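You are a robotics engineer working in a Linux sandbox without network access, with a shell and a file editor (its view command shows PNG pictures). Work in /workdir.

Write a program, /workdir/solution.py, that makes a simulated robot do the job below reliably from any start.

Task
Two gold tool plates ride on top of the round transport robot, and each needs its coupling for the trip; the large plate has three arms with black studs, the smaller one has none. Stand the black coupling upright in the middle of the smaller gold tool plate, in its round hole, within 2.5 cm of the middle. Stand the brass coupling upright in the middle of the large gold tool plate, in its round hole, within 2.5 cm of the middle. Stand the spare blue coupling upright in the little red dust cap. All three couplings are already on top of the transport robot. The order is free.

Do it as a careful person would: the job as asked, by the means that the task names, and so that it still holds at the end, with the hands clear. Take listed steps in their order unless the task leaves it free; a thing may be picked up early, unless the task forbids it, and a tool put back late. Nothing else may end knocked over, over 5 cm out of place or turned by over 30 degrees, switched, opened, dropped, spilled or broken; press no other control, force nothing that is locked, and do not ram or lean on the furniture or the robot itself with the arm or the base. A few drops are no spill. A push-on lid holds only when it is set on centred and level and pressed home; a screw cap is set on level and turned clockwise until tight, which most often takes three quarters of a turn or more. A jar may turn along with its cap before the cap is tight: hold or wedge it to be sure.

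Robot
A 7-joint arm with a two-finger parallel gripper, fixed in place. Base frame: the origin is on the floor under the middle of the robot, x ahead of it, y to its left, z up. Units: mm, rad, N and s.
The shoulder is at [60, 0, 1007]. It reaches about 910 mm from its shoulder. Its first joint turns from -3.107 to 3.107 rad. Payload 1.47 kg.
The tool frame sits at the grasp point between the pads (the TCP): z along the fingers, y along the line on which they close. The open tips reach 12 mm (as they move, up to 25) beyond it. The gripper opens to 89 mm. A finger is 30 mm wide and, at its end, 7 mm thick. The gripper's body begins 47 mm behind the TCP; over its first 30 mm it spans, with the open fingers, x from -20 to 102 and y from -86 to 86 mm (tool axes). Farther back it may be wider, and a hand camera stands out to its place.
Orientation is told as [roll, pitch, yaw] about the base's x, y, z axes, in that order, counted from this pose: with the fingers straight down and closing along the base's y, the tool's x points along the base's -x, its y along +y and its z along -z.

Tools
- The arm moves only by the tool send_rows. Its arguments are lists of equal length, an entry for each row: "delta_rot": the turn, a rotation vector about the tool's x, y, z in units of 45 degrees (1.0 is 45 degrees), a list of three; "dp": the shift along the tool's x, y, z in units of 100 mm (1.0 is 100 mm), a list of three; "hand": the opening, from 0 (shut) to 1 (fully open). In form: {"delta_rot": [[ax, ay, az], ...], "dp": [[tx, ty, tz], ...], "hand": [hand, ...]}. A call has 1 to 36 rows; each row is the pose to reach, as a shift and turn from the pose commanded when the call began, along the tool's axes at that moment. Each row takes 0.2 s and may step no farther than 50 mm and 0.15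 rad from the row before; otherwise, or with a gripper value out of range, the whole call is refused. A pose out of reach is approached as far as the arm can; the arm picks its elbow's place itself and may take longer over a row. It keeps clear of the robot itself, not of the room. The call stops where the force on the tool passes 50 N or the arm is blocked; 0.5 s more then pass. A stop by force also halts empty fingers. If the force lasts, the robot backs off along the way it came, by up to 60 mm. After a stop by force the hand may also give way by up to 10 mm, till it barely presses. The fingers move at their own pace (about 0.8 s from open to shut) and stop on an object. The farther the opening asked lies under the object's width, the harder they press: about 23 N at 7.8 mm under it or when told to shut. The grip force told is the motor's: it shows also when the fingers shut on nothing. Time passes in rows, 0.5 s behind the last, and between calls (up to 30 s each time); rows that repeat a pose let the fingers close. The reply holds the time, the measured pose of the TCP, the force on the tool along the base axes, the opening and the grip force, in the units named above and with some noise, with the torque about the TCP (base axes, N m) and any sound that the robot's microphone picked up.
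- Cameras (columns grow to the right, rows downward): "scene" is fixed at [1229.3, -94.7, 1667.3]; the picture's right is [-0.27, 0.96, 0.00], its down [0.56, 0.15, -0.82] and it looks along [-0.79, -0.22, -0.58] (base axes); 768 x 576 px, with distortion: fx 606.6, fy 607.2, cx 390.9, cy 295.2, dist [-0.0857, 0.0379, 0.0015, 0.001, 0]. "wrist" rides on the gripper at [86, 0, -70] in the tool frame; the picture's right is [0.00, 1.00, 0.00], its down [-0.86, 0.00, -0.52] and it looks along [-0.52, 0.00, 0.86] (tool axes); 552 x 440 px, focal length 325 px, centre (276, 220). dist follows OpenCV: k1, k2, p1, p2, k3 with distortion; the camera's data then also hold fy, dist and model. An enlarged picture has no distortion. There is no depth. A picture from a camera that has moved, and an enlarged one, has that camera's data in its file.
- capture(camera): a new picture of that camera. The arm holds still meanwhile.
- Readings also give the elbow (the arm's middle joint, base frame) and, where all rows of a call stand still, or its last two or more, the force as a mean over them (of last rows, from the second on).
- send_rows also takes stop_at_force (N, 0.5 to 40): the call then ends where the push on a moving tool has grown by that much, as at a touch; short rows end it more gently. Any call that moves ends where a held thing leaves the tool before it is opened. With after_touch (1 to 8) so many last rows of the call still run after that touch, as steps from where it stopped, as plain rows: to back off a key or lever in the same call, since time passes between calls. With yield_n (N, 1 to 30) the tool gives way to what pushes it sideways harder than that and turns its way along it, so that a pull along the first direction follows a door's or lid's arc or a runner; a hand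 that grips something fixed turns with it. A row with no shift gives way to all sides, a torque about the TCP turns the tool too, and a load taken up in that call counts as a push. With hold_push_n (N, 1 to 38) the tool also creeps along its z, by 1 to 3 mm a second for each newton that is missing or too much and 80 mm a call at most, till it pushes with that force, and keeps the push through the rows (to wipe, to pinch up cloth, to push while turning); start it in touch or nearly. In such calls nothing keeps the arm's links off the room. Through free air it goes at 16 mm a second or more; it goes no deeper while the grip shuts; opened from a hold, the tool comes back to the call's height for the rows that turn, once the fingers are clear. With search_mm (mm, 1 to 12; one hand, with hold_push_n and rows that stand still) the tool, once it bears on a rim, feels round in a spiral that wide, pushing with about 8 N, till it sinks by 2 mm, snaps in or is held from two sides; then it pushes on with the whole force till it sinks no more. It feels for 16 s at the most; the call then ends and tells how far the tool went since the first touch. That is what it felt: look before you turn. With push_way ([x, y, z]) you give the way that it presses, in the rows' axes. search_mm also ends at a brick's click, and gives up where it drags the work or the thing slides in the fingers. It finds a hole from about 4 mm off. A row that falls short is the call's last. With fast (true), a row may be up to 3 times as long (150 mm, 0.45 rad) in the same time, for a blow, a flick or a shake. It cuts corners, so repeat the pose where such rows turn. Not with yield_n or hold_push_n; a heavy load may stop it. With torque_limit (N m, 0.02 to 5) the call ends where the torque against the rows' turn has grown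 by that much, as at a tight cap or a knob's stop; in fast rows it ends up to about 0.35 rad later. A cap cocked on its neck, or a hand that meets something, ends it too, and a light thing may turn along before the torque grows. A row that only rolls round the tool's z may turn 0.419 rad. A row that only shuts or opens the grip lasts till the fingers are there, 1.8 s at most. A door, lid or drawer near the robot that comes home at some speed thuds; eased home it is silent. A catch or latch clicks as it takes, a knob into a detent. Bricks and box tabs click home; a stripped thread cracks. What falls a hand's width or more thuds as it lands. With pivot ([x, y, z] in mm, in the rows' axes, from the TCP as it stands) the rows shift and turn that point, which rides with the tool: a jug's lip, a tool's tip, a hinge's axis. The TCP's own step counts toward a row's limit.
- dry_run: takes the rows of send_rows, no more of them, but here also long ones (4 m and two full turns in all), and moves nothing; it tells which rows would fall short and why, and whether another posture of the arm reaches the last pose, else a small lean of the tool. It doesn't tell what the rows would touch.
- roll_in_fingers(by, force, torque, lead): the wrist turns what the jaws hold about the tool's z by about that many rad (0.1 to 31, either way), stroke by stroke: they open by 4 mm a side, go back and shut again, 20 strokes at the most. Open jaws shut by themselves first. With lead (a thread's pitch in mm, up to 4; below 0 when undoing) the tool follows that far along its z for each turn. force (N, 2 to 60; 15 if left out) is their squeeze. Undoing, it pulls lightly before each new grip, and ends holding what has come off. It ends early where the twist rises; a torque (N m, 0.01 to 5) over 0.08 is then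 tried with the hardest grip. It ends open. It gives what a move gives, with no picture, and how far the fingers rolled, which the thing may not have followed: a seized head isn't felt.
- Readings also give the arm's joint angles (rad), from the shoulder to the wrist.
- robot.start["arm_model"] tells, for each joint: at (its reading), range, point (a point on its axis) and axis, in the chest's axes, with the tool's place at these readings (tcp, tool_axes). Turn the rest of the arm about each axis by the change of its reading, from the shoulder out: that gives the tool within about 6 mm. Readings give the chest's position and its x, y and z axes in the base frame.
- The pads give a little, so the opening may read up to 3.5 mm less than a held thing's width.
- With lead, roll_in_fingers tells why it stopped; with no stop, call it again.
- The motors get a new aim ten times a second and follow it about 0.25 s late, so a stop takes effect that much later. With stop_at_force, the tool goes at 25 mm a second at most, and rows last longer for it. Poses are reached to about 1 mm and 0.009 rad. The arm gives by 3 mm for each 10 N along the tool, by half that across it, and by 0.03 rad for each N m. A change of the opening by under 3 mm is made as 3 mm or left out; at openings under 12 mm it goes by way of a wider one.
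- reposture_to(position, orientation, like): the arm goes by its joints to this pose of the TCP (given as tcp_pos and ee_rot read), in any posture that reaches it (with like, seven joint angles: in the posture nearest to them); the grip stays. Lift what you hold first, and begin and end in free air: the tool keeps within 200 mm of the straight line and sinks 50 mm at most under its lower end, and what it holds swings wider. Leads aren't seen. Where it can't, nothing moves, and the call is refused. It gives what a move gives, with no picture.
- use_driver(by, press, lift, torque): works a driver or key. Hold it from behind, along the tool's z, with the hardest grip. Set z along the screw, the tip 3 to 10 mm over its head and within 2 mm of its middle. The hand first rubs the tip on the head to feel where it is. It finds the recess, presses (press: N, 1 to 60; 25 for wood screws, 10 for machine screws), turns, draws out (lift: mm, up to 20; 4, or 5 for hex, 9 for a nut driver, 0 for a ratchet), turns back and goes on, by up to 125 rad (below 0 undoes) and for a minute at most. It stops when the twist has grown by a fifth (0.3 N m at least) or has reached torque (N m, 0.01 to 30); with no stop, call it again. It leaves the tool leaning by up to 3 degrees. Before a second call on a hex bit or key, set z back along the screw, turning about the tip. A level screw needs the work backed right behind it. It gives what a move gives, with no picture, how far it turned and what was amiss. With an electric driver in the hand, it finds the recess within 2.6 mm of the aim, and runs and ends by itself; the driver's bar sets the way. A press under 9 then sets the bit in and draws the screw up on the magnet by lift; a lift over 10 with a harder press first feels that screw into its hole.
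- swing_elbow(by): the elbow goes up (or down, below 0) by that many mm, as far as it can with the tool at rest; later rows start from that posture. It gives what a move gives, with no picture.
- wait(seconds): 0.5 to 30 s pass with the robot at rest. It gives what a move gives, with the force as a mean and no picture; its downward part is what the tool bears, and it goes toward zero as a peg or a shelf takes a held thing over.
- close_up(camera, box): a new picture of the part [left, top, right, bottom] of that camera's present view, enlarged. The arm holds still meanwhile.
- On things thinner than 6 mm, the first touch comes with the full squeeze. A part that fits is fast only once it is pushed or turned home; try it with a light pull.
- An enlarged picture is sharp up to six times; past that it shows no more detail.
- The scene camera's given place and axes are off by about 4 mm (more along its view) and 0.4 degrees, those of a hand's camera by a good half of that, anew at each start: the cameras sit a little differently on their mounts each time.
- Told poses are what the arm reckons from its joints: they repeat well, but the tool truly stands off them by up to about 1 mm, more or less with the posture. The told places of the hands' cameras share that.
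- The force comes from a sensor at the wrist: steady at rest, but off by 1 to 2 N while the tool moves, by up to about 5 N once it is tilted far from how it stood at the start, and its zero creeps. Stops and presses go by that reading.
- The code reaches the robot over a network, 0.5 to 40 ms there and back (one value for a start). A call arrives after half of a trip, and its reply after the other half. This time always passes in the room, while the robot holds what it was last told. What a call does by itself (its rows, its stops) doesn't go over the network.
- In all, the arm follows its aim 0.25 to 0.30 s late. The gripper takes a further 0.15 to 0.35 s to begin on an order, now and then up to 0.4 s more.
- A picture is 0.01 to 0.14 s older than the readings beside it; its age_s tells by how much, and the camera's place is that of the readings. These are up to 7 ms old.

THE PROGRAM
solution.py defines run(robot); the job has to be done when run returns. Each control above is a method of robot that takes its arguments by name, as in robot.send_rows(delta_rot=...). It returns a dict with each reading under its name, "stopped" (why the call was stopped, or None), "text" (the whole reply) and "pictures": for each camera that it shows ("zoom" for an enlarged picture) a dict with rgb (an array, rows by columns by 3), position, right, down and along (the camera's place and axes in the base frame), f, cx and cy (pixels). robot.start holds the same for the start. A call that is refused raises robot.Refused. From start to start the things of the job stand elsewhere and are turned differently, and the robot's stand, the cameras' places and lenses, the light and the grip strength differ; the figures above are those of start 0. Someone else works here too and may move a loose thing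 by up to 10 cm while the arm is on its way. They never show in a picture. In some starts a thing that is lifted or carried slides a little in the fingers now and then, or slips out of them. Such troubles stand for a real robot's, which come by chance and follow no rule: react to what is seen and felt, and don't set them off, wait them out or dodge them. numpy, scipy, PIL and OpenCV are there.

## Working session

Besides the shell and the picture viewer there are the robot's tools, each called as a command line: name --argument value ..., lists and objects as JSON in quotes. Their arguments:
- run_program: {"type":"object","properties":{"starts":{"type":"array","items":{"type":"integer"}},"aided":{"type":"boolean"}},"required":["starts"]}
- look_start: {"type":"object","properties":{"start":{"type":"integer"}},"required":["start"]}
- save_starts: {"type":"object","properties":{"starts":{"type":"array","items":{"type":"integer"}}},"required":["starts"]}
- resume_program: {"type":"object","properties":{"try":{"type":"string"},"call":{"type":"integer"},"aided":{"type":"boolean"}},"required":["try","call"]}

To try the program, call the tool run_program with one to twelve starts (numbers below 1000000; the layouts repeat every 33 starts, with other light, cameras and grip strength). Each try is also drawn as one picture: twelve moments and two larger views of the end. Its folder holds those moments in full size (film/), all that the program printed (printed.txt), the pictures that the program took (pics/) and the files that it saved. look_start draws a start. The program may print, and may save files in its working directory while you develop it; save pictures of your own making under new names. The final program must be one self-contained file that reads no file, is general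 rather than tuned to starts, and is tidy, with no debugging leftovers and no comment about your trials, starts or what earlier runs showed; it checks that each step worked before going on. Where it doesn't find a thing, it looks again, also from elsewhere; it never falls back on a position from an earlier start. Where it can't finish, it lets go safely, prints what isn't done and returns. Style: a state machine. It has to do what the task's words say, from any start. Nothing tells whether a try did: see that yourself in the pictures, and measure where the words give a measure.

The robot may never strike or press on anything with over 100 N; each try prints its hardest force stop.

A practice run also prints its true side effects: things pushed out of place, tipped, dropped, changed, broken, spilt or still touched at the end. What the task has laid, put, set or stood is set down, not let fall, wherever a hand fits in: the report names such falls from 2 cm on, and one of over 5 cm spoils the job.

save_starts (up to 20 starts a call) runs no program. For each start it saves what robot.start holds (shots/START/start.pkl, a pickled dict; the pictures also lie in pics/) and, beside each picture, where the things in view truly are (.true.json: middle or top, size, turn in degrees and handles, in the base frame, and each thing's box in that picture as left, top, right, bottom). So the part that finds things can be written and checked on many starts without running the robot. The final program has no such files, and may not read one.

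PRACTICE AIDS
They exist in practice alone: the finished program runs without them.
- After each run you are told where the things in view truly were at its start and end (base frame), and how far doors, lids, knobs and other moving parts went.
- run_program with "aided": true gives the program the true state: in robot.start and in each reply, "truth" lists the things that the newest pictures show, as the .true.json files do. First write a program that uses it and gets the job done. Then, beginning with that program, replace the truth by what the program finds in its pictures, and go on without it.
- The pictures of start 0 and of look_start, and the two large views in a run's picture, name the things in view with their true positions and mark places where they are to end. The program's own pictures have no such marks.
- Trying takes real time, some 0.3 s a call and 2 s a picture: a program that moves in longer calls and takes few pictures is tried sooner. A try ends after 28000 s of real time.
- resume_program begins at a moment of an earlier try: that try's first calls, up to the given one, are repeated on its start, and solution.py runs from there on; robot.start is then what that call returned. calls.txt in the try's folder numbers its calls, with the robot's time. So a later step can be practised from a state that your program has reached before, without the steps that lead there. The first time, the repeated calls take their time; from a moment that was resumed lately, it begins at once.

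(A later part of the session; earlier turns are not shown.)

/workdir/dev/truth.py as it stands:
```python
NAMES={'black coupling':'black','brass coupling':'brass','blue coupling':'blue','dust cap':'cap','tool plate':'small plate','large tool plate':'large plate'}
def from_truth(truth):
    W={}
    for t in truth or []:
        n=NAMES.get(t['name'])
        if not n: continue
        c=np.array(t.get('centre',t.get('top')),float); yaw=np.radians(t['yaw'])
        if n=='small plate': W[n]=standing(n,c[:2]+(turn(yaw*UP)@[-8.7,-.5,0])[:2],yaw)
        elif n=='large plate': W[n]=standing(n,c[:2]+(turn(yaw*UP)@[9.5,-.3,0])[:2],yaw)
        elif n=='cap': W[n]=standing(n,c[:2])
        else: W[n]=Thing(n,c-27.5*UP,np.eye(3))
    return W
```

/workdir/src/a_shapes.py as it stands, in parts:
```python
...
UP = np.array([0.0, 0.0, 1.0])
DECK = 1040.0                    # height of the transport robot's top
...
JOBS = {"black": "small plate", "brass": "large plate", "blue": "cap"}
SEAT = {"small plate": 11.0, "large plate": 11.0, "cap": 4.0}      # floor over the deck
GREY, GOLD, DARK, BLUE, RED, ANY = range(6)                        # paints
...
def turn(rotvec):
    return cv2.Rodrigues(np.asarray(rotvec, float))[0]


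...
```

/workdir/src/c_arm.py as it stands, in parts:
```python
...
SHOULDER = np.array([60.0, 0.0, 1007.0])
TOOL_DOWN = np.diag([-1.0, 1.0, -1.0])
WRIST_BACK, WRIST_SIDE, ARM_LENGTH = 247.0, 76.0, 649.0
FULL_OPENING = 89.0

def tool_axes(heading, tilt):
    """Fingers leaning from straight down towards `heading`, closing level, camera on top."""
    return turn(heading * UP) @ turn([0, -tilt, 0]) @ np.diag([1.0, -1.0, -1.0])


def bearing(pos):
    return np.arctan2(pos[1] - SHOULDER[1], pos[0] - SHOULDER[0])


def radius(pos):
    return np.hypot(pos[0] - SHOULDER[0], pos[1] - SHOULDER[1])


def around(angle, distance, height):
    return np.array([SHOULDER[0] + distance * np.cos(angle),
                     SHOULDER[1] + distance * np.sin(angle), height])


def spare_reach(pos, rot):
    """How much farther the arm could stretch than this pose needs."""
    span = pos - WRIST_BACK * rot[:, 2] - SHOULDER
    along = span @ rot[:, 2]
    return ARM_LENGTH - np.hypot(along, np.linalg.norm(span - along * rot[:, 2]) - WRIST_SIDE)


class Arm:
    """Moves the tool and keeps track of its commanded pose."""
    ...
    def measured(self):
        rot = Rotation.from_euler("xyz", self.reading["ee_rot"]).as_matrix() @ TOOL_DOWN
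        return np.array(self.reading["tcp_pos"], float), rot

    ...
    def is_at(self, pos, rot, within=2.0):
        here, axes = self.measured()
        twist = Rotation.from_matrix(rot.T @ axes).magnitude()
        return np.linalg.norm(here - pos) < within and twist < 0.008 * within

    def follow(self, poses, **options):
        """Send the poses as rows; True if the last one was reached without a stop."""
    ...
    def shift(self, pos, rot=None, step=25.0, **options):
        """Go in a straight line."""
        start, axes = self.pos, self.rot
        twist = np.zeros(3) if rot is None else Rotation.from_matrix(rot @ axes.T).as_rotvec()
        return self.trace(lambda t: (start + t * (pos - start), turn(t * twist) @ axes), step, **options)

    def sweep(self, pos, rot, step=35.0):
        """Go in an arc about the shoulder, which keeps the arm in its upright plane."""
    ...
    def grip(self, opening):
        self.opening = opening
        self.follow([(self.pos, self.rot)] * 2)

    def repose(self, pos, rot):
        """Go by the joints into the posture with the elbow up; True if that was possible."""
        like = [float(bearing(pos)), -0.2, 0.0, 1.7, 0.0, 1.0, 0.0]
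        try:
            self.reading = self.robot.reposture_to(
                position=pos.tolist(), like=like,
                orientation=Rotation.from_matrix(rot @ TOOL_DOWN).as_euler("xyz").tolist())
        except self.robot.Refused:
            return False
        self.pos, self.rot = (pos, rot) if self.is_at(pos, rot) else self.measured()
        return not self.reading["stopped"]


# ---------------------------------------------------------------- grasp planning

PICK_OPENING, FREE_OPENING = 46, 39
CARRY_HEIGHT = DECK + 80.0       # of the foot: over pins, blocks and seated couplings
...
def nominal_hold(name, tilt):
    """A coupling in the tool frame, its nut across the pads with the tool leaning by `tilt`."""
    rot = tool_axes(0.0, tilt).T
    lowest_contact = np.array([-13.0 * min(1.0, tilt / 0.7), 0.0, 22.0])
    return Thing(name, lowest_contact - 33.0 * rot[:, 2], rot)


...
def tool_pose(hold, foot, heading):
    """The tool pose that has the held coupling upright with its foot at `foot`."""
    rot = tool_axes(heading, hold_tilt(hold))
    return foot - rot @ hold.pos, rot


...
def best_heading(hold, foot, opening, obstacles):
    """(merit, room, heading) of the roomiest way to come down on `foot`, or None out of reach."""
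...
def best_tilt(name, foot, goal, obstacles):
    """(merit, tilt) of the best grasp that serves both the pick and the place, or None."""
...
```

run_program --starts '[1,5,7,13,21,29]' --aided true

```text
start 1: the program ran to its end; ended at 47 s after 60 calls; force stops 0; side effects: coupling tipped; coupling tipped; coupling was dropped, not set down; black coupling was let fall 6 cm into its place; picture: runs/006_start1/film.png
truly, at the start (base frame, mm): black coupling middle [354.0, 414.0, 1067.0], turned 60.0 degrees; tool plate middle [608.0, 557.0, 1070.0], turned -112.0 degrees; brass coupling middle [717.0, 91.0, 1067.0], turned -176.0 degrees; large tool plate middle [733.0, 299.0, 1070.0], turned 160.0 degrees; blue coupling middle [509.0, 89.0, 1067.0], turned 148.0 degrees; dust cap top [493.0, 244.0, 1044.0], turned -93.0 degrees; dust cap middle [493.0, 244.0, 1049.0], turned -93.0 degrees
truly, at the end (base frame, mm): black coupling middle [455.0, 464.0, 1055.0], turned -133.0 degrees; tool plate middle [608.0, 557.0, 1070.0], turned -112.0 degrees; brass coupling middle [701.0, 107.0, 1055.0], turned -143.0 degrees; large tool plate middle [733.0, 299.0, 1070.0], turned 160.0 degrees; blue coupling middle [507.0, 90.0, 1067.0], turned 141.0 degrees; dust cap top [493.0, 244.0, 1044.0], turned -93.0 degrees; dust cap middle [493.0, 244.0, 1049.0], turned -93.0 degrees
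, 91.0, 1067.0] tilt 0 gap 46.0 0.0 F [1.1, -0.4, 0.1] q [-2.9 -1.   1.7  0.4 -1.4 -1.5  2.4] elb 1161.9  ["joints allow a turn about the tool's z of: [0.698, -5.411]"]
  at t=33.0 in tool [-40.   40.6  37.6] [719.0, 86.0, 1068.0] tilt 1 gap 46.0 0.0 F [0.7, -1.2, 3.4] q [-2.9 -1.   1.8  0.5 -1.4 -1.5  2.3] elb 1159.1 stopped in row 2: the force on the tool changed by as much as was asked; the commanded pose now lies on the row's line, as far along as the tool got ["stopped in row 2: the force on the tool changed by as much as was asked; the commanded pose now lies on the row's line, as far along as the tool got"]
  shut t=34.5 in tool [-49.   13.9  43.6] [701.0, 107.0, 1055.0] tilt 85 gap 0.0 22.2 F [0.9, -1.1, 0.5] q [-2.9 -1.   1.7  0.5 -1.4 -1.5  2.3] elb 1157.9  ["joints allow a turn about the tool's z of: [0.698, -5.411]"]
  lift15 t=35.5 in tool [-46.3  11.1  43.4] [701.0, 107.0, 1055.0] tilt 85 gap 0.0 22.7 F [1.2, -0.8, 0.2] q [-2.9 -1.   1.7  0.5 -1.4 -1.5  2.3] elb 1158.1  ["joints allow a turn about the tool's z of: [0.698, -5.411]"]
  lifted t=36.2 in tool [-46.5  11.   44.6] [701.0, 107.0, 1055.0] tilt 85 gap 0.0 22.3 F [0.8, -0.8, 0.4] q [-2.9 -1.   1.7  0.4 -1.4 -1.5  2.3] elb 1157.0  ["joints allow a turn about the tool's z of: [0.698, -5.411]"]
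LOST
blue tilt 25.0 True
  hover t=38.2 in tool [-44.4   0.   99.9] [509.0, 89.0, 1067.0] tilt 0 gap 46.0 0.1 F [0.3, -0.4, 0.5] q [-2.  -0.6  1.3  1.3 -2.2 -1.6  2.5] elb 1249.0  []
  near t=39.3 in tool [-23.3  -0.   54.6] [509.0, 89.0, 1067.0] tilt 0 gap 46.0 0.1 F [0.5, -0.4, 0.3] q [-1.9 -0.7  1.3  1.5 -2.2 -1.4  2.4] elb 1245.0  []
  at t=41.0 in tool [-10.6  -0.   27.4] [509.0, 89.0, 1067.0] tilt 0 gap 46.0 0.1 F [0.5, -0.5, 0.4] q [-1.8 -0.7  1.3  1.7 -2.2 -1.4  2.4] elb 1242.9  []
  shut t=42.6 in tool [-10.6  -0.   27.4] [509.0, 89.0, 1067.0] tilt 0 gap 29.3 27.7 F [0.5, -0.3, 0.6] q [-1.8 -0.7  1.3  1.7 -2.2 -1.4  2.4] elb 1242.0  ["joints allow a turn about the tool's z of: [0.698, -6.109]"]
  lift15 t=43.7 in tool [-9.3  0.2 26.9] [510.0, 89.0, 1083.0] tilt 0 gap 29.3 28.0 F [0.6, -0.5, -0.3] q [-1.9 -0.7  1.3  1.6 -2.2 -1.4  2.4] elb 1245.0  []
  lifted t=45.1 in tool [-41.4  -1.4  94. ] [508.0, 90.0, 1068.0] tilt 2 gap 0.0 19.9 F [0.5, -0.4, 0.4] q [-2.  -0.7  1.3  1.3 -2.2 -1.6  2.5] elb 1247.0 stopped in row 5: the held thing left the tool; the commanded pose is now the measured one ['stopped in row 5: the held thing left the tool; the commanded pose is now the measured one']
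LOST

start 5: the program ran to its end; ended at 51 s after 65 calls; force stops 0; side effects: coupling tipped; coupling tipped; coupling was dropped, not set down; coupling was dropped, not set down; black coupling was let fall 7 cm into its place; brass coupling was let fall 8 cm into its place; picture: runs/006_start5/film.png
truly, at the start (base frame, mm): black coupling middle [226.0, -554.0, 1067.0], turned 73.0 degrees; tool plate middle [545.0, -607.0, 1070.0], turned -107.0 degrees; brass coupling middle [129.0, -412.0, 1067.0], turned 45.0 degrees; large tool plate middle [279.0, -814.0, 1070.0], turned -153.0 degrees; blue coupling middle [293.0, -439.0, 1067.0], turned -91.0 degrees; dust cap top [298.0, -313.0, 1044.0], turned 45.0 degrees; dust cap middle [298.0, -313.0, 1049.0], turned 45.0 degrees
truly, at the end (base frame, mm): black coupling middle [402.0, -475.0, 1055.0], turned 154.0 degrees; tool plate middle [545.0, -607.0, 1070.0], turned -107.0 degrees; brass coupling middle [198.0, -706.0, 1055.0], turned 105.0 degrees; large tool plate middle [279.0, -814.0, 1070.0], turned -153.0 degrees; blue coupling middle [348.0, -403.0, 1067.0], turned -97.0 degrees; dust cap top [298.0, -313.0, 1044.0], turned 45.0 degrees; dust cap middle [298.0, -313.0, 1049.0], turned 45.0 degrees
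-1.  -0.7  2.5  1.6 -1.2 -1.8] elb 1199.0  []
  at t=29.6 in tool [-18.2  -0.   25. ] [129.0, -412.0, 1067.0] tilt 0 gap 46.4 0.2 F [0.0, -0.3, -0.7] q [ 0.1 -1.  -0.7  2.6  1.5 -1.2 -1.7] elb 1192.9  []
  shut t=31.5 in tool [-17.3  -0.   24.5] [129.0, -412.0, 1068.0] tilt 0 gap 29.5 21.8 F [-0.6, -0.6, -0.2] q [ 0.1 -1.  -0.7  2.6  1.5 -1.2 -1.7] elb 1192.9  ["joints allow a turn about the tool's z of: [4.712, -1.222]"]
  lift15 t=32.6 in tool [-18.7  -0.2  24.1] [129.0, -411.0, 1082.0] tilt 0 gap 29.5 22.2 F [-0.3, 0.0, -1.8] q [ 0.1 -1.  -0.7  2.5  1.6 -1.2 -1.7] elb 1194.9  []
  lifted t=34.2 in tool [-18.7  -0.2  24.1] [129.0, -411.0, 1147.0] tilt 0 gap 29.5 21.6 F [-0.1, -0.6, -1.8] q [ 0.2 -1.  -0.6  2.3  1.7 -1.3 -1.9] elb 1207.0  []
  standoff t=38.3 in tool [-17.7  -0.   24.2] [237.0, -710.0, 1147.0] tilt 0 gap 29.5 21.6 F [-0.4, -0.4, -1.9] q [ 1.6 -1.  -1.7  0.5  1.5 -1.1 -2.7] elb 1170.1  ["joints allow a turn about the tool's z of: [5.76, -0.349]"]
  above t=39.1 in tool [-18.1  -0.2  24.4] [237.0, -710.0, 1146.0] tilt 0 gap 29.5 21.8 F [0.0, -0.5, -2.0] q [ 1.7 -1.  -1.7  0.4  1.5 -1.1 -2.7] elb 1168.1  ["joints allow a turn about the tool's z of: [5.76, -0.349]"]
  low t=39.9 in tool [-18.3  -0.7  23.9] [239.0, -710.0, 1145.0] tilt 0 gap 29.5 22.1 F [0.1, -0.3, -1.6] q [ 1.7 -1.  -1.7  0.4  1.5 -1.1 -2.7] elb 1168.9  ["joints allow a turn about the tool's z of: [5.76, -0.349]"]
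  touch [-30.7 100.4  59.8]
  down t=41.9 in tool [-18.5  -0.5  24.3] [240.0, -717.0, 1138.0] tilt 1 gap 29.5 22.1 F [-0.2, -0.2, -1.8] q [ 1.6 -1.  -1.7  0.5  1.6 -1.1 -2.7] elb 1165.9  ["joints allow a turn about the tool's z of: [5.76, -0.349]"]
  open t=43.3 in tool [-100.6   39.7   48. ] [197.0, -704.0, 1055.0] tilt 88 gap 39.2 0.1 F [-0.1, -0.4, -0.5] q [ 1.6 -1.  -1.7  0.5  1.6 -1.1 -2.7] elb 1165.9  ["joints allow a turn about the tool's z of: [5.76, -0.349]"]
  left t=44.0 in tool [-98.7  39.   49. ] [198.0, -706.0, 1055.0] tilt 85 gap 39.2 0.2 F [0.0, -0.3, -0.3] q [ 1.6 -1.  -1.7  0.5  1.6 -1.1 -2.7] elb 1166.9  ["joints allow a turn about the tool's z of: [5.76, -0.349]"]
  RESULT brass [-72.4 112.  -23.5] 85
blue tilt 25.0 True
  hover t=46.6 in tool [-44.4   0.   99.9] [293.0, -439.0, 1067.0] tilt 0 gap 46.1 0.1 F [-0.2, 0.0, -0.3] q [ 1.4 -0.7 -1.5  1.   2.1 -1.6 -2.6] elb 1231.0  []
  near t=47.8 in tool [-28.8 -65.5  52.1] [348.0, -403.0, 1067.0] tilt 0 gap 46.1 0.1 F [-0.4, -0.2, 0.1] q [ 1.2 -0.7 -1.4  1.3  2.1 -1.5 -2.5] elb 1228.0  []
LATE MOVE

start 7: the program ran to its end; ended at 73 s after 85 calls; force stops 0; side effects: none; picture: runs/006_start7/film.png
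truly, at the start (base frame, mm): black coupling middle [127.0, -614.0, 1067.0], turned -43.0 degrees; tool plate middle [347.0, -655.0, 1070.0], turned 22.0 degrees; brass coupling middle [159.0, -653.0, 1067.0], turned -168.0 degrees; large tool plate middle [42.0, -806.0, 1070.0], turned 25.0 degrees; blue coupling middle [72.0, -557.0, 1067.0], turned 17.0 degrees; dust cap top [246.0, -426.0, 1044.0], turned -21.0 degrees; dust cap middle [246.0, -426.0, 1049.0], turned -21.0 degrees
truly, at the end (base frame, mm): black coupling middle [339.0, -659.0, 1075.0], turned -46.0 degrees; tool plate middle [347.0, -655.0, 1070.0], turned 22.0 degrees; brass coupling middle [50.0, -802.0, 1075.0], turned -157.0 degrees; large tool plate middle [42.0, -806.0, 1070.0], turned 25.0 degrees; blue coupling middle [246.0, -427.0, 1073.0], turned 39.0 degrees; dust cap top [246.0, -426.0, 1044.0], turned -21.0 degrees; dust cap middle [246.0, -426.0, 1049.0], turned -21.0 degrees
truly, parts that move: transport robot power switch turns from 0 (shut) to 90 (open) degrees: 90 at the start, 90 to 90 on the way, 90 at the end; load booking button slides from 0 (shut) to 4 (open) mm: -0 at the start, -0 to -0 on the way, -0 at the end
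[-1.5  0.7 -0.3  0.9  0.7  0.9 -0.7] elb 1199.9  []
  RESULT brass [-0.7  0.3 -3.5] 0
blue tilt 25.0 True
  hover t=49.5 in tool [-44.4   0.   99.9] [72.0, -557.0, 1067.0] tilt 0 gap 46.4 0.0 F [0.3, -0.2, -0.9] q [-1.1 -0.1 -0.4  1.7 -0.   1.1  0. ] elb 1302.0  []
  near t=50.9 in tool [-23.3   0.   54.6] [72.0, -557.0, 1067.0] tilt 0 gap 46.4 0.0 F [-0.2, 0.0, -0.3] q [-1.1 -0.1 -0.4  1.8 -0.1  1.   0. ] elb 1303.2  []
  at t=52.7 in tool [-10.6   0.   27.4] [72.0, -557.0, 1067.0] tilt 0 gap 46.4 0.1 F [0.2, -0.1, -0.6] q [-1.1 -0.1 -0.4  1.9 -0.1  0.9  0. ] elb 1303.2  []
  shut t=54.6 in tool [-10.2  -1.   26.5] [73.0, -557.0, 1068.0] tilt 1 gap 28.8 27.7 F [0.0, -0.1, -0.5] q [-1.1 -0.1 -0.4  1.9 -0.1  0.9  0. ] elb 1303.1  ["joints allow a turn about the tool's z of: [2.967, -3.142]"]
  lift15 t=55.8 in tool [-10.2  -1.   26.5] [73.0, -557.0, 1083.0] tilt 1 gap 28.8 27.4 F [-0.2, 0.0, -1.4] q [-1.1 -0.1 -0.4  1.9 -0.1  0.9  0. ] elb 1303.1  []
  lifted t=57.4 in tool [-9.7 -1.  27.9] [73.0, -558.0, 1147.0] tilt 1 gap 28.8 28.1 F [-0.1, -0.3, -1.1] q [-1.1 -0.1 -0.5  1.7 -0.   1.1  0. ] elb 1302.0  []
  standoff t=61.2 in tool [-9.4  0.4 26.9] [222.0, -372.0, 1148.0] tilt 1 gap 28.8 28.8 F [0.2, -0.2, -1.1] q [-0.9 -0.6 -0.1  2.1 -0.1  1.2  0.1] elb 1282.0  []
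  above t=62.6 in tool [-9.4  0.4 26.9] [246.0, -427.0, 1148.0] tilt 1 gap 28.8 27.7 F [-0.1, -0.2, -0.7] q [-0.9 -0.4 -0.2  2.  -0.1  1.1  0.1] elb 1299.0  []
  low t=65.3 in tool [-9.8  0.4 27.8] [246.0, -427.0, 1096.0] tilt 1 gap 28.8 27.9 F [-0.2, -0.2, -1.2] q [-0.9 -0.4 -0.2  2.1 -0.1  1.   0.1] elb 1297.0  []
  touch [-0.2 -0.6  2.6]
  down t=68.1 in tool [-10.2  -0.2  27.3] [246.0, -427.0, 1074.0] tilt 1 gap 28.8 28.0 F [0.0, -0.1, 0.4] q [-0.9 -0.4 -0.2  2.2 -0.1  0.9  0.1] elb 1297.0 stopped in row 11: the force on the tool changed by as much as was asked; the commanded pose now lies on the row's line, as far along as the tool got ["stopped in row 11: the force on the tool changed by as much as was asked; the commanded pose now lies on the row's line, as far along as the tool got"]
  open t=69.5 in tool [-10.6  -0.2  28.2] [246.0, -427.0, 1073.0] tilt 0 gap 39.2 0.0 F [0.0, 0.0, -0.4] q [-0.9 -0.4 -0.2  2.2 -0.1  0.9  0.1] elb 1297.0  ["joints allow a turn about the tool's z of: [3.84, -3.84]"]
  left t=70.9 in tool [-41.4  -0.3  94.7] [246.0, -427.0, 1073.0] tilt 0 gap 39.2 0.0 F [-0.2, -0.2, -0.8] q [-0.9 -0.4 -0.2  2.  -0.1  1.1  0.1] elb 1298.9  []
  RESULT blue [ 0.  -1.   1.5] 0

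start 13: the program ran to its end; ended at 69 s after 85 calls; force stops 0; side effects: coupling tipped; coupling was dropped, not set down; black coupling was let fall 7 cm into its place; picture: runs/006_start13/film.png
truly, at the start (base frame, mm): black coupling middle [692.0, -115.0, 1067.0], turned -52.0 degrees; tool plate middle [729.0, -477.0, 1070.0], turned -42.0 degrees; brass coupling middle [553.0, -140.0, 1067.0], turned 44.0 degrees; large tool plate middle [406.0, -274.0, 1070.0], turned 48.0 degrees; blue coupling middle [524.0, -14.0, 1067.0], turned 67.0 degrees; dust cap top [615.0, -89.0, 1044.0], turned -153.0 degrees
truly, at the end (base frame, mm): black coupling middle [682.0, -257.0, 1055.0], turned -48.0 degrees; tool plate middle [729.0, -477.0, 1070.0], turned -42.0 degrees; brass coupling middle [413.0, -268.0, 1075.0], turned 22.0 degrees; large tool plate middle [406.0, -274.0, 1070.0], turned 48.0 degrees; blue coupling middle [615.0, -88.0, 1073.0], turned 60.0 degrees; dust cap top [615.0, -89.0, 1044.0], turned -153.0 degrees; dust cap middle [615.0, -89.0, 1049.0], turned -153.0 degrees
truly, parts that move: transport robot stop button slides from 0 (shut) to 8 (open) mm: 0 at the start, 0 to 0 on the way, 0 at the end; transport robot power switch turns from 0 (shut) to 90 (open) degrees: 90 at the start, 90 to 90 on the way, 90 at the end
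 [-44.4   0.   99.9] [524.0, -14.0, 1067.0] tilt 0 gap 45.9 0.1 F [-0.8, -0.3, -0.3] q [-2.3 -0.6  1.5  1.2 -2.3 -1.5  2.6] elb 1255.9  []
  near t=49.2 in tool [-23.3   0.   54.6] [524.0, -14.0, 1067.0] tilt 0 gap 45.9 0.0 F [-0.5, -0.3, -0.2] q [-2.1 -0.6  1.4  1.5 -2.3 -1.4  2.6] elb 1259.1  []
  at t=50.9 in tool [-10.6   0.   27.4] [524.0, -14.0, 1067.0] tilt 0 gap 45.9 0.0 F [-0.1, -0.2, -0.1] q [-2.  -0.6  1.4  1.6 -2.3 -1.3  2.5] elb 1257.8  []
  shut t=52.5 in tool [-10.6   0.   27.4] [524.0, -14.0, 1067.0] tilt 0 gap 29.6 25.9 F [-0.4, -0.3, -0.1] q [-2.  -0.6  1.4  1.6 -2.3 -1.3  2.5] elb 1259.2  ["joints allow a turn about the tool's z of: [0.698, -6.109]"]
  lift15 t=53.7 in tool [-10.2   0.   26.5] [524.0, -14.0, 1083.0] tilt 0 gap 29.6 25.4 F [-0.5, -0.3, -1.2] q [-2.1 -0.6  1.4  1.5 -2.3 -1.3  2.5] elb 1257.9  []
  lifted t=55.3 in tool [-10.6   0.   27.4] [524.0, -14.0, 1147.0] tilt 0 gap 29.6 26.2 F [-0.5, 0.1, -1.4] q [-2.3 -0.6  1.5  1.2 -2.3 -1.5  2.6] elb 1257.0  []
  standoff t=56.7 in tool [-10.3   0.5  27.6] [556.0, -80.0, 1147.0] tilt 0 gap 29.6 26.2 F [0.0, -0.2, -1.1] q [-2.7 -0.7  1.6  1.  -2.2 -1.6  2.7] elb 1233.9  []
  above t=57.9 in tool [-10.9  -0.2  28.3] [584.0, -85.0, 1146.0] tilt 0 gap 29.6 26.1 F [-0.5, -0.2, -1.1] q [-3.  -0.7  2.   0.6 -2.3 -1.6  2.9] elb 1214.0  ["joints allow a turn about the tool's z of: [0.175, -5.934]"]
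  low t=61.0 in tool [-11.1  -0.9  27.3] [615.0, -88.0, 1096.0] tilt 0 gap 29.6 25.5 F [-0.6, -0.2, -1.0] q [-3.  -0.7  2.1  0.8 -2.4 -1.5  2.8] elb 1211.2  []
  touch [0.  0.9 2.6]
  down t=63.7 in tool [-11.2  -0.1  27.9] [615.0, -88.0, 1073.0] tilt 0 gap 29.6 25.6 F [-0.5, -0.3, 0.3] q [-2.9 -0.7  2.1  0.9 -2.4 -1.4  2.8] elb 1220.9 stopped in row 11: the force on the tool changed by as much as was asked; the commanded pose now lies on the row's line, as far along as the tool got ["stopped in row 11: the force on the tool changed by as much as was asked; the commanded pose now lies on the row's line, as far along as the tool got"]
  open t=65.1 in tool [-11.2  -0.1  27.9] [615.0, -88.0, 1073.0] tilt 0 gap 38.4 0.0 F [-0.5, -0.1, -0.3] q [-2.9 -0.7  2.1  0.9 -2.4 -1.4  2.8] elb 1220.9  ["joints allow a turn about the tool's z of: [0.349, -5.934]"]
  left t=66.5 in tool [-26.7  -0.4  62.5] [615.0, -88.0, 1073.0] tilt 0 gap 38.4 0.0 F [-0.5, 0.0, -0.2] q [-3.1 -0.8  2.1  0.5 -2.2 -1.6  2.9] elb 1192.9  ["joints allow a turn about the tool's z of: [0.175, -5.934]"]
  RESULT blue [0.  1.  1.5] 0

start 21: the program ran to its end; ended at 74 s after 85 calls; force stops 0; side effects: none; picture: runs/006_start21/film.png
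truly, at the start (base frame, mm): black coupling middle [705.0, -212.0, 1067.0], turned -9.0 degrees; tool plate middle [859.0, -255.0, 1070.0], turned -99.0 degrees; brass coupling middle [540.0, -207.0, 1067.0], turned 157.0 degrees; large tool plate middle [558.0, -508.0, 1070.0], turned 144.0 degrees; blue coupling middle [448.0, -169.0, 1067.0], turned -44.0 degrees; dust cap top [458.0, -113.0, 1044.0], turned 97.0 degrees; dust cap middle [458.0, -113.0, 1049.0], turned 97.0 degrees
truly, at the end (base frame, mm): black coupling middle [861.0, -245.0, 1075.0], turned -13.0 degrees; tool plate middle [859.0, -255.0, 1070.0], turned -99.0 degrees; brass coupling middle [551.0, -502.0, 1075.0], turned 135.0 degrees; large tool plate middle [558.0, -508.0, 1070.0], turned 144.0 degrees; blue coupling middle [457.0, -113.0, 1073.0], turned -35.0 degrees; dust cap top [458.0, -113.0, 1044.0], turned 97.0 degrees; dust cap middle [458.0, -113.0, 1049.0], turned 97.0 degrees
truly, parts that move: transport robot stop button slides from 0 (shut) to 8 (open) mm: 0 at the start, 0 to 0 on the way, 0 at the end
-0.3  1.6  0.1  0.5 -0.1] elb 1286.2  []
  RESULT brass [ 0.5  0.2 -3.5] 0
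blue tilt 25.0 True
  hover t=52.8 in tool [-44.4   0.   99.9] [448.0, -169.0, 1067.0] tilt 0 gap 45.9 0.0 F [-0.1, 0.0, -0.5] q [-0.3 -0.5 -0.1  2.1 -0.1  1.1  0.1] elb 1289.0  []
  near t=54.0 in tool [-23.3  -0.   54.6] [448.0, -169.0, 1067.0] tilt 0 gap 45.9 0.1 F [0.1, -0.3, 0.1] q [-0.3 -0.5 -0.1  2.2 -0.1  1.   0.1] elb 1287.0  []
  at t=55.8 in tool [-10.6  -0.   27.4] [448.0, -169.0, 1067.0] tilt 0 gap 45.9 0.0 F [0.2, 0.0, -0.1] q [-0.3 -0.5 -0.1  2.3 -0.1  0.9  0.1] elb 1286.1  []
  shut t=57.4 in tool [-10.5  -2.2  27.5] [449.0, -167.0, 1067.0] tilt 0 gap 29.2 28.0 F [0.3, -0.1, 0.0] q [-0.3 -0.5 -0.1  2.3 -0.1  0.9  0.1] elb 1286.1  ["joints allow a turn about the tool's z of: [3.84, -3.84]"]
  lift15 t=58.5 in tool [-10.2  -1.3  27.7] [449.0, -168.0, 1082.0] tilt 0 gap 29.2 27.8 F [0.2, -0.3, -1.2] q [-0.3 -0.5 -0.1  2.3 -0.1  1.   0.1] elb 1286.1  []
  lifted t=60.1 in tool [-11.   -0.9  27.3] [448.0, -168.0, 1147.0] tilt 0 gap 29.2 27.6 F [0.0, -0.1, -0.9] q [-0.3 -0.5 -0.1  2.1 -0.1  1.1  0.1] elb 1289.0  []
  standoff t=62.5 in tool [-11.9  -0.2  26.8] [399.0, -96.0, 1147.0] tilt 1 gap 29.2 27.9 F [0.0, -0.2, -1.0] q [-0.2 -0.7 -0.   2.2 -0.   1.2  0. ] elb 1260.2  []
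  above t=63.9 in tool [-11.5   0.3  27. ] [457.0, -113.0, 1147.0] tilt 1 gap 29.2 28.1 F [-0.4, -0.1, -1.2] q [-0.2 -0.5 -0.   2.1 -0.   1.1  0. ] elb 1285.9  []
  low t=66.6 in tool [-11.5   0.3  27. ] [457.0, -113.0, 1096.0] tilt 1 gap 29.2 28.1 F [-0.1, 0.0, -0.7] q [-0.2 -0.6 -0.   2.3 -0.   1.   0. ] elb 1283.2  []
  touch [-0.  -0.4  1.9]
  down t=69.5 in tool [-11.7  -0.2  26.9] [457.0, -113.0, 1073.0] tilt 1 gap 29.2 28.1 F [-0.2, -0.2, 0.3] q [-0.2 -0.6 -0.   2.3 -0.   0.9  0. ] elb 1282.0 stopped in row 12: the force on the tool changed by as much as was asked; the commanded pose now lies on the row's line, as far along as the tool got ["stopped in row 12: the force on the tool changed by as much as was asked; the commanded pose now lies on the row's line, as far along as the tool got"]
  open t=70.8 in tool [-11.7  -0.2  26.9] [457.0, -113.0, 1073.0] tilt 0 gap 38.9 0.1 F [-0.4, 0.1, -0.2] q [-0.2 -0.6 -0.   2.3 -0.   0.9  0. ] elb 1282.0  ["joints allow a turn about the tool's z of: [3.84, -3.84]"]
  left t=72.2 in tool [-43.3   0.1  93.9] [457.0, -113.0, 1073.0] tilt 0 gap 38.9 0.0 F [0.1, -0.3, -0.5] q [-0.2 -0.5 -0.   2.1 -0.   1.1  0. ] elb 1285.9  []
  RESULT blue [-1.   0.   1.5] 0

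start 29: the program ran to its end; ended at 69 s after 86 calls; force stops 0; side effects: coupling tipped; coupling tipped; coupling was dropped, not set down; black coupling was let fall 8 cm into its place; picture: runs/006_start29/film.png
truly, at the start (base frame, mm): black coupling middle [335.0, -118.0, 1067.0], turned -170.0 degrees; tool plate middle [733.0, -296.0, 1070.0], turned -102.0 degrees; brass coupling middle [352.0, -226.0, 1067.0], turned 41.0 degrees; large tool plate middle [446.0, -417.0, 1070.0], turned 107.0 degrees; blue coupling middle [420.0, -157.0, 1067.0], turned 167.0 degrees; dust cap top [604.0, -131.0, 1044.0], turned 60.0 degrees
truly, at the end (base frame, mm): black coupling middle [654.0, -242.0, 1055.0], turned -7.0 degrees; tool plate middle [733.0, -296.0, 1070.0], turned -102.0 degrees; brass coupling middle [324.0, -214.0, 1055.0], turned -31.0 degrees; large tool plate middle [446.0, -417.0, 1070.0], turned 107.0 degrees; blue coupling middle [604.0, -132.0, 1073.0], turned 178.0 degrees; dust cap top [604.0, -130.0, 1044.0], turned 60.0 degrees; dust cap middle [604.0, -130.0, 1049.0], turned 60.0 degrees
truly, parts that move: transport robot stop button slides from 0 (shut) to 8 (open) mm: 0 at the start, 0 to 0 on the way, 0 at the end
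[-44.4  -0.   99.9] [420.0, -157.0, 1067.0] tilt 0 gap 46.1 0.0 F [-0.7, 0.4, 0.2] q [ 1.5 -0.6 -1.   1.6  2.3 -1.6 -2.4] elb 1260.1  []
  near t=47.9 in tool [-23.3  -0.   54.6] [420.0, -157.0, 1067.0] tilt 0 gap 46.1 0.0 F [-0.6, 0.4, -0.1] q [ 1.4 -0.7 -1.   1.8  2.3 -1.4 -2.4] elb 1255.0  []
  at t=49.7 in tool [-10.6  -0.   27.4] [420.0, -157.0, 1067.0] tilt 0 gap 46.1 0.1 F [-0.5, 0.4, 0.2] q [ 1.3 -0.7 -1.   1.9  2.3 -1.3 -2.3] elb 1251.1  []
  shut t=51.3 in tool [-9.9  0.9 26.7] [420.0, -158.0, 1068.0] tilt 1 gap 29.3 27.5 F [-0.5, 0.5, 0.3] q [ 1.3 -0.7 -1.   1.9  2.3 -1.3 -2.3] elb 1251.1  ["joints allow a turn about the tool's z of: [6.109, -0.873]"]
  lift15 t=52.5 in tool [-11.1   1.3  27.2] [419.0, -158.0, 1082.0] tilt 1 gap 29.3 28.5 F [-0.6, 0.2, -0.7] q [ 1.3 -0.7 -1.   1.8  2.3 -1.4 -2.3] elb 1253.2  []
  lifted t=54.3 in tool [-11.    0.4  26.1] [419.0, -157.0, 1148.0] tilt 1 gap 29.3 27.8 F [-0.7, 0.2, -0.8] q [ 1.5 -0.6 -1.   1.6  2.3 -1.5 -2.4] elb 1261.0  []
  standoff t=56.4 in tool [-10.3  -0.   27.6] [546.0, -117.0, 1147.0] tilt 0 gap 29.3 27.6 F [-0.4, 0.2, -0.7] q [ 2.3 -0.7 -1.5  1.   2.1 -1.7 -2.6] elb 1230.1  []
  above t=57.7 in tool [-10.3  -0.2  27.6] [575.0, -123.0, 1147.0] tilt 1 gap 29.3 28.0 F [-0.7, 0.3, -0.7] q [ 2.7 -0.7 -2.2  0.5  2.4 -1.7 -2.9] elb 1206.9  ["joints allow a turn about the tool's z of: [6.109, -0.175]"]
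  low t=60.7 in tool [-11.3   1.3  27.1] [603.0, -132.0, 1096.0] tilt 1 gap 29.3 28.1 F [-0.6, 0.1, -0.6] q [ 2.6 -0.7 -2.1  0.8  2.4 -1.5 -2.8] elb 1212.0  []
  touch [-0.8 -1.3  2.5]
  down t=63.4 in tool [-10.2  -0.4  28.2] [604.0, -132.0, 1073.0] tilt 1 gap 29.3 28.1 F [-0.4, 0.1, 1.1] q [ 2.5 -0.6 -2.2  0.9  2.5 -1.4 -2.8] elb 1223.9 stopped in row 11: the force on the tool changed by as much as was asked; the commanded pose now lies on the row's line, as far along as the tool got ["stopped in row 11: the force on the tool changed by as much as was asked; the commanded pose now lies on the row's line, as far along as the tool got"]
  open t=64.8 in tool [-10.2  -0.4  28.2] [604.0, -132.0, 1073.0] tilt 0 gap 38.3 0.1 F [-0.5, 0.2, 0.2] q [ 2.5 -0.6 -2.2  0.9  2.5 -1.4 -2.8] elb 1223.9  ["joints allow a turn about the tool's z of: [6.109, -0.349]"]
  left t=66.0 in tool [-25.8   0.9  61.5] [604.0, -132.0, 1073.0] tilt 0 gap 38.3 0.0 F [-0.7, 0.3, 0.3] q [ 2.7 -0.8 -2.2  0.4  2.3 -1.6 -2.9] elb 1189.0  ["joints allow a turn about the tool's z of: [5.934, -0.175]"]
  RESULT blue [ 0.  -1.   1.5] 0
```

```bash
cd /workdir; for s in 1 5 7 13 21 29; do echo == $s; grep -E "hover|touch|MOVED|LATE" runs/006_start$s/printed.txt | sed -E 's/in tool.*F \[[^]]*\]//; s/\["joints.*//' | head -7 | cut -c1-100; done; head -c 900 runs/006_start1/calls.txt; grep -E "lift|shut|standoff" runs/006_start1/printed.txt | head -4 | cut -c1-110
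```

```text
== 1
  hover t=9.2  q [-0.9 -0.6  1.2  1.6 -2.1 -1.2  2.4] elb 1259.9  []
  touch [-131.9  -74.2   60.6]
  hover t=26.9  q [-2.  -1.   1.3  0.5 -1.6 -1.4  3. ] elb 1183.9  
  hover t=38.2  q [-2.  -0.6  1.3  1.3 -2.2 -1.6  2.5] elb 1249.0  []
== 5
  hover t=8.2  q [ 1.  -0.6 -1.5  1.3  2.  -1.2 -2.5] elb 1241.9  []
  touch [-177.8   28.7   58.9]
  hover t=26.6  q [ 0.2 -1.  -0.6  2.3  1.7 -1.3 -1.9] elb 1207.0  []
  touch [-30.7 100.4  59.8]
  hover t=46.6  q [ 1.4 -0.7 -1.5  1.   2.1 -1.6 -2.6] elb 1231.0  []
LATE MOVE
== 7
  hover t=4.4  q [-1.2  0.1 -0.3  1.5  0.3  1.1 -0.5] elb 1291.1  []
  touch [ 0.1 -0.5 -2.7]
  hover t=27.3  q [-1.1  0.  -0.3  1.8  0.   0.4 -0. ] elb 1298.1  []
  touch [-0.7  0.8 -3.4]
  hover t=49.5  q [-1.1 -0.1 -0.4  1.7 -0.   1.1  0. ] elb 1302.0  []
  touch [-0.2 -0.6  2.6]
== 13
  hover t=8.3  q [-2.7 -0.7  1.8  1.  -2.  -1.1  2.6] elb 1227.7  []
  touch [-24.2 258.2  62.1]
  hover t=25.0  q [-2.9 -0.7  1.6  0.9 -2.1 -1.7  2.7] elb 1226.0  []
  touch [ 0.4 -0.6 -3.1]
  hover t=48.0  q [-2.3 -0.6  1.5  1.2 -2.3 -1.5  2.6] elb 1255.9  []
  touch [0.  0.9 2.6]
== 21
  hover t=6.3  q [-0.3  0.1  0.   1.8 -0.   0.3  0. ] elb 1295.1  []
  touch [-0.2  0.5 -3.3]
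  hover t=29.5  q [-0.3 -0.4 -0.1  2.3 -0.1  0.4  0.1] elb 1295.1  []
  touch [-0.3 -0.  -1.5]
  hover t=52.8  q [-0.3 -0.5 -0.1  2.1 -0.1  1.1  0.1] elb 1289.0  []
  touch [-0.  -0.4  1.9]
== 29
  hover t=7.5  q [ 0.7 -0.7 -0.4  2.   2.5 -1.3 -2.4] elb 1260.9  []
  touch [-129.    55.3   61.7]
  hover t=27.3  q [ 1.1 -0.6 -0.9  1.7  2.4 -1.5 -2.4] elb 1263.9  []
  touch [-37.2  32.8  48.2]
  MOVED hover brass [ 408. -378. 1098.] [ 325. -214. 1028.] 85
  hover t=46.7  q [ 1.5 -0.6 -1.   1.6  2.3 -1.6 -2.4] elb 1260.1  []
  touch [-0.8 -1.3  2.5]
1 6.4 s reposture_to
2 6.4 s capture
3 6.4 s capture
4 9.2 s send_rows
5 9.2 s capture
6 10.3 s send_rows
7 10.3 s capture
8 12.0 s send_rows
9 12.0 s capture
10 13.6 s send_rows
11 13.6 s capture
12 14.7 s send_rows
13 14.7 s capture
14 16.3 s send_rows
15 16.3 s capture
16 16.3 s capture
17 18.4 s send_rows
18 19.4 s send_rows
19 19.4 s capture
20 20.1 s send_rows
21 20.1 s capture
22 20.1 s capture
23 20.9 s send_rows
24 20.9 s capture
25 22.3 s send_rows
26 22.3 s capture
27 23.6 s send_rows
28 23.6 s capture
29 24.3 s send_rows
30 24.4 s capture
31 26.0 s send_rows
32 26.9 s send_rows
33 26.9 s capture
34 31.2 s send_rows
35 31.2 s capture
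36 33.0 s send_rows
37 33.0 s capture
38 34.5 s send_rows
39 34.5 s capture
40 35.5 s send_rows
41 35.5 s capture
42 36.2 s send_rows
43 36.2 s capture
44 36.2 s capture
45 38.2 s send_rows
46 38.2 s capture
47 39.3 s send_rows
48 39.3 s capture
4  shut t=13.6 in tool [-16.5  -0.   25.5] [354.0, 414.0, 1068.0] tilt 0 gap 29.6 27.8 F [1.1, -0.9, 0.7] q [-0
  lift15 t=14.7 in tool [-16.5  -0.   25.5] [354.0, 414.0, 1083.0] tilt 1 gap 29.6 28.0 F [0.9, -0.8, -0.8] q 
  lifted t=16.3 in tool [-16.5  -0.   25.5] [354.0, 414.0, 1148.0] tilt 1 gap 29.6 28.3 F [1.0, -1.4, -0.8] q 
  standoff t=19.4 in tool [-16.5   0.2  26.4] [471.0, 490.0, 1146.0] tilt 0 gap 29.6 28.0 F [0.9, -1.0, -0.8] 
```

```bash
cd /workdir; python3 - <<'E'
import pickle,numpy as np
for s in range(33):
    d=pickle.load(open(f'shots/{s}/start.pkl','rb')); p=d['tcp_pos']
    print(s,np.round(d['joint angles'],1),round(np.arctan2(p[1],p[0]-60),1),int(d['elbow'][2]),end=' | ' if s%2==0 else '\n')
E
```

```text
0 [ 1.3 -0.5 -0.5  1.4 -0.3  2.2 -2.4] 0.2 1281 | 1 [ 1.2 -0.4 -0.5  1.3 -0.2  2.2 -2.5] 0.3 1293
2 [-1.3 -0.2  0.   1.4  0.   1.9  1.9] -1.2 1304 | 3 [ 1.2 -0.4 -0.4  1.5 -0.2  2.  -2.4] 0.5 1294
4 [-1.7 -0.2  0.   1.3  0.   2.1  1.5] -1.7 1304 | 5 [-1.8 -0.2  0.   1.4  0.   1.9  1.4] -1.8 1305
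6 [-1.2 -0.2  0.   1.4  0.   1.9  2. ] -1.2 1304 | 7 [-1.9 -0.2 -0.   1.3 -0.   2.   1.2] -2.0 1304
8 [-1.1 -0.2  0.   1.4  0.   1.9  2.1] -1.1 1304 | 9 [ 1.6 -0.6 -0.6  1.2 -0.5  2.4 -2.4] 0.1 1269
10 [-1.2 -0.3 -0.1  1.4 -0.   2.1  1.9] -1.3 1302 | 11 [-1.3 -0.3  0.   1.4  0.   2.   1.9] -1.3 1301
12 [-2.1 -0.8  0.8  1.4  0.7  2.2  2.1] -0.3 1240 | 13 [-0.6 -0.3 -0.1  1.3 -0.1  2.2  2.4] -0.8 1301
14 [-1.1 -0.2  0.   1.4  0.   1.9  2.1] -1.1 1305 | 15 [-1.3 -0.3 -0.   1.4  0.   2.1  1.8] -1.3 1302
16 [-1.9 -0.9  0.6  1.5  0.7  2.3  2.2] -0.1 1219 | 17 [-0.2 -0.3 -0.3  1.5 -0.1  1.9  2.6] -0.6 1303
18 [ 1.6 -0.3  0.   1.5  0.   1.9 -1.5] 1.7 1300 | 19 [-1.8 -0.3 -0.   1.5  0.   1.9  1.4] -1.8 1302
20 [ 0.7 -0.3 -0.1  1.4 -0.   2.1 -2.5] 0.7 1303 | 21 [ 1.3 -0.5 -0.4  1.5 -0.2  2.1 -2.4] 0.4 1285
22 [ 1.5 -0.5 -0.6  1.2 -0.4  2.3 -2.5] 0.2 1284 | 23 [ 1.7 -0.6 -0.8  1.5 -0.5  2.1 -2.4] 0.2 1268
24 [ 1.6 -0.7 -0.6  1.3 -0.5  2.3 -2.4] 0.1 1261 | 25 [-0.5 -0.3 -0.1  1.5 -0.   1.9  2.5] -0.7 1301
26 [-1.6 -0.7  0.6  1.4  0.5  2.3  2.3] -0.2 1259 | 27 [-1.6 -0.7  0.6  1.5  0.5  2.2  2.3] -0.2 1255
28 [ 0.6 -0.   0.   1.2  0.   1.9 -2.6] 0.6 1300 | 29 [-1.1 -0.2 -0.   1.4 -0.   1.9  2. ] -1.1 1305
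30 [-1.6 -0.3 -0.   1.5 -0.   1.9  1.5] -1.6 1301 | 31 [-1.6 -0.7  0.6  1.5  0.5  2.3  2.3] -0.1 1255
32 [-1.9 -0.1  0.   1.3  0.   1.9  1.3] -1.9 1303 | 
```

```bash
cd /workdir; python3 - <<'E'
s=open('src/a_shapes.py').read()
s=s.replace('SEAT = {"small plate": 11.0, "large plate": 11.0, "cap": 4.0} ','SEAT = {"small plate": 7.5, "large plate": 7.5, "cap": 5.5}   ')
open('src/a_shapes.py','w').write(s)
s=open('src/c_arm.py').read()
s=s.replace('''WRIST_BACK, WRIST_SIDE, ARM_LENGTH = 247.0, 76.0, 649.0
''','''UPPER_ARM, FOREARM = (297.7, 0.177), (351.2, -0.222)     # length, forward lean at zero
WRIST_BACK, WRIST_SIDE = 247.0, 76.0                     # sixth joint from the TCP
''')
s=s.replace('''    return ARM_LENGTH - np.hypot(along, np.linalg.norm(span - along * rot[:, 2]) - WRIST_SIDE)
''','''    across = np.linalg.norm(span - along * rot[:, 2])
    return UPPER_ARM[0] + FOREARM[0] - np.hypot(along, across - WRIST_SIDE)


def plain_posture(pos, tilt):
    """Joint angles with the elbow up and the arm and the tool in one upright plane."""
    rot = tool_axes(bearing(pos), tilt)
    wrist = pos - WRIST_BACK * rot[:, 2] - WRIST_SIDE * rot[:, 0]
    out, high = radius(wrist) * np.cos(bearing(wrist) - bearing(pos)), wrist[2] - SHOULDER[2]
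    a, b = UPPER_ARM[0], FOREARM[0]
    bend = np.arccos(np.clip((out ** 2 + high ** 2 - a * a - b * b) / (2 * a * b), -1, 1))
    lift = np.arctan2(out, high) - np.arctan2(b * np.sin(bend), a + b * np.cos(bend)) - UPPER_ARM[1]
    elbow = bend + UPPER_ARM[1] - FOREARM[1]
    return np.array([bearing(pos), lift, 0, elbow, 0, np.pi - tilt - lift - elbow, 0])
''')
a=s.index('    def repose('); b=s.index('# ---------------------------------------------------------------- grasp')
s=s[:a]+'''    def unwind(self):
        """Roll the last joint to the middle of its range, which puts the camera outward."""
        pos, rot, angle = self.pos, self.rot, -self.reading["joint angles"][6]
        count = int(abs(angle) / 0.25) + 1
        self.follow([(pos, rot @ turn(angle * (i + 1) / count * UP)) for i in range(count)])

    def straighten(self, tilt):
        """With the tool high up and pointing outward, bring the arm into its plain posture."""
        pos, rot = self.pos, tool_axes(bearing(self.pos), tilt)
        like = plain_posture(pos, tilt)
        if np.abs(like - self.reading["joint angles"]).max() < 0.25:
            return
        try:
            self.reading = self.robot.reposture_to(
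                position=pos.tolist(), like=like.tolist(),
                orientation=Rotation.from_matrix(rot @ TOOL_DOWN).as_euler("xyz").tolist())
        except self.robot.Refused:
            return
        self.pos, self.rot = (pos, rot) if self.is_at(pos, rot) else self.measured()


'''+s[b:]
open('src/c_arm.py','w').write(s)
E
cat > dev/proto.py <<'E'
import pickle
def run(robot):
    LOG=open('log.txt','w')
    def log(*a): print(*a,file=LOG,flush=True)
    arm=Arm(robot); W=from_truth(robot.start['truth']); out=[]; raw={}
    def look(tag,cam='wrist',name=None):
        r=robot.capture(camera=cam); pic=r['pictures'][cam]
        out.append(dict(tag=tag,cam=cam,pic=pic,truth=r['truth'],opening=arm.gap,pos=arm.pos,rot=arm.rot,name=name))
        N=from_truth(r['truth'])
        for t in r['truth']:
            if t['name'] in NAMES: raw[NAMES[t['name']]]=t
        for k in N:
            if (k!=name or tag in('hover','near','at')) and k in W and np.linalg.norm((N[k].pos-W[k].pos)[:2])>3: log('  MOVED',tag,name,k,W[k].pos.round(),N[k].pos.round(),raw[k].get('tilt'))
        W.update(N)
        if name:
            t=raw[name]; log(f"  {tag} t={arm.reading['time_s']} in tool",(arm.rot.T@(np.array(t['centre'])-arm.pos)).round(1),t['centre'],'tilt',t['tilt'],'gap',arm.gap,arm.reading['finger_force'],'F',arm.reading['contact_force'],'q',np.round(arm.reading['joint angles'],1),'elb',arm.reading['elbow'][2],(arm.reading['stopped'] or '')[:50],[l for l in arm.reading['text'].split('\n')[10:] if 'chest' not in l and 'stopped' not in l and 'joints allow' not in l])
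    mid=np.mean([w.pos for w in W.values()],axis=0); b=bearing(mid)
    def over():
        arm.opening=89; arm.sweep(around(b,430,1280),tool_axes(b,.75)); q=np.round(arm.reading['joint angles'],1); arm.straighten(.75); log('posture',q,np.round(arm.reading['joint angles'],1))
    arm.unwind(); over()
    look('over'); look('over','scene')
    def lost(n):
        if arm.gap>20: return False
        log('LOST',n,raw[n]['centre'],raw[n]['tilt']); arm.opening=46; arm.shift(np.r_[arm.pos[:2],max(arm.pos[2],1175)]); look('lost',name=n); over(); look('lost',name=n); look('lost','scene'); return True
    def job(n,g):
        obs=[w for k,w in W.items() if k!=n]; goal=W[g].pos+SEAT[g]*UP
        m,t=best_tilt(n,W[n].pos,goal,obs); h=nominal_hold(n,t); foot=np.r_[W[n].pos[:2],DECK]
        a=best_heading(h,foot,PICK_OPENING,obs); p,R=tool_pose(h,foot,a[2])
        arm.opening=PICK_OPENING; ok=arm.sweep(p+80*UP,R); log(n,'tilt',np.degrees(t).round(),ok); look('hover',name=n)
        if not ok: log('SHORT'); over(); return False
        if np.linalg.norm((W[n].pos-foot)[:2])>3: return False
        arm.shift(p+40*UP); look('near',name=n)
        if np.linalg.norm((W[n].pos-foot)[:2])>3: arm.shift(p+80*UP); return False
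        arm.shift(p,stop_at_force=4); look('at',name=n)
        if np.linalg.norm((W[n].pos-foot)[:2])>3: arm.shift(p+80*UP); return False
        arm.grip(0); look('shut',name=n)
        arm.shift(p+80*UP,step=20); look('lifted',name=n)
        if lost(n): return False
        for attempt in range(2):
            obs=[w for k,w in W.items() if k!=n]; goal=W[g].pos+SEAT[g]*UP
            a=best_heading(h,goal,FREE_OPENING,obs); p,R=tool_pose(h,goal,a[2]); up=(CARRY_HEIGHT-goal[2])*UP
            arm.sweep(p+up-60*np.array([np.cos(a[2]),np.sin(a[2]),0]),R,step=25); look('standoff',name=n)
            if arm.gap<20 or np.linalg.norm((W[g].pos-goal)[:2])<3: break
        if lost(n): return False
        ok=arm.shift(p+up); look('above',name=n)
        if lost(n): return False
        if not ok: log('SHORT')
        if np.linalg.norm((W[g].pos-goal)[:2])>3: log('LATE GOAL MOVE'); goal=W[g].pos+SEAT[g]*UP; p,R=tool_pose(h,goal,a[2]); arm.shift(p+up)
        arm.shift(p+28*UP,stop_at_force=4); look('low',name=n)
        if lost(n): return False
        arm.shift(p-6*UP,step=3,stop_at_force=3); log('  touch',(arm.pos-p).round(1)); look('down',name=n)
        arm.grip(FREE_OPENING); arm.shift(p+up); look('left',name=n)
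        log('  RESULT',n,(W[n].pos-goal).round(1),raw[n]['tilt'])
        return True
    for n,g in JOBS.items():
        for k in range(4):
            if raw[n]['tilt']>10 or job(n,g): break
    over(); look('end'); look('end','scene')
    pickle.dump(out,open('data.pkl','wb'))
E
cat src/a_shapes.py src/c_arm.py dev/truth.py dev/proto.py > solution.py
```

```text
(no output)
```

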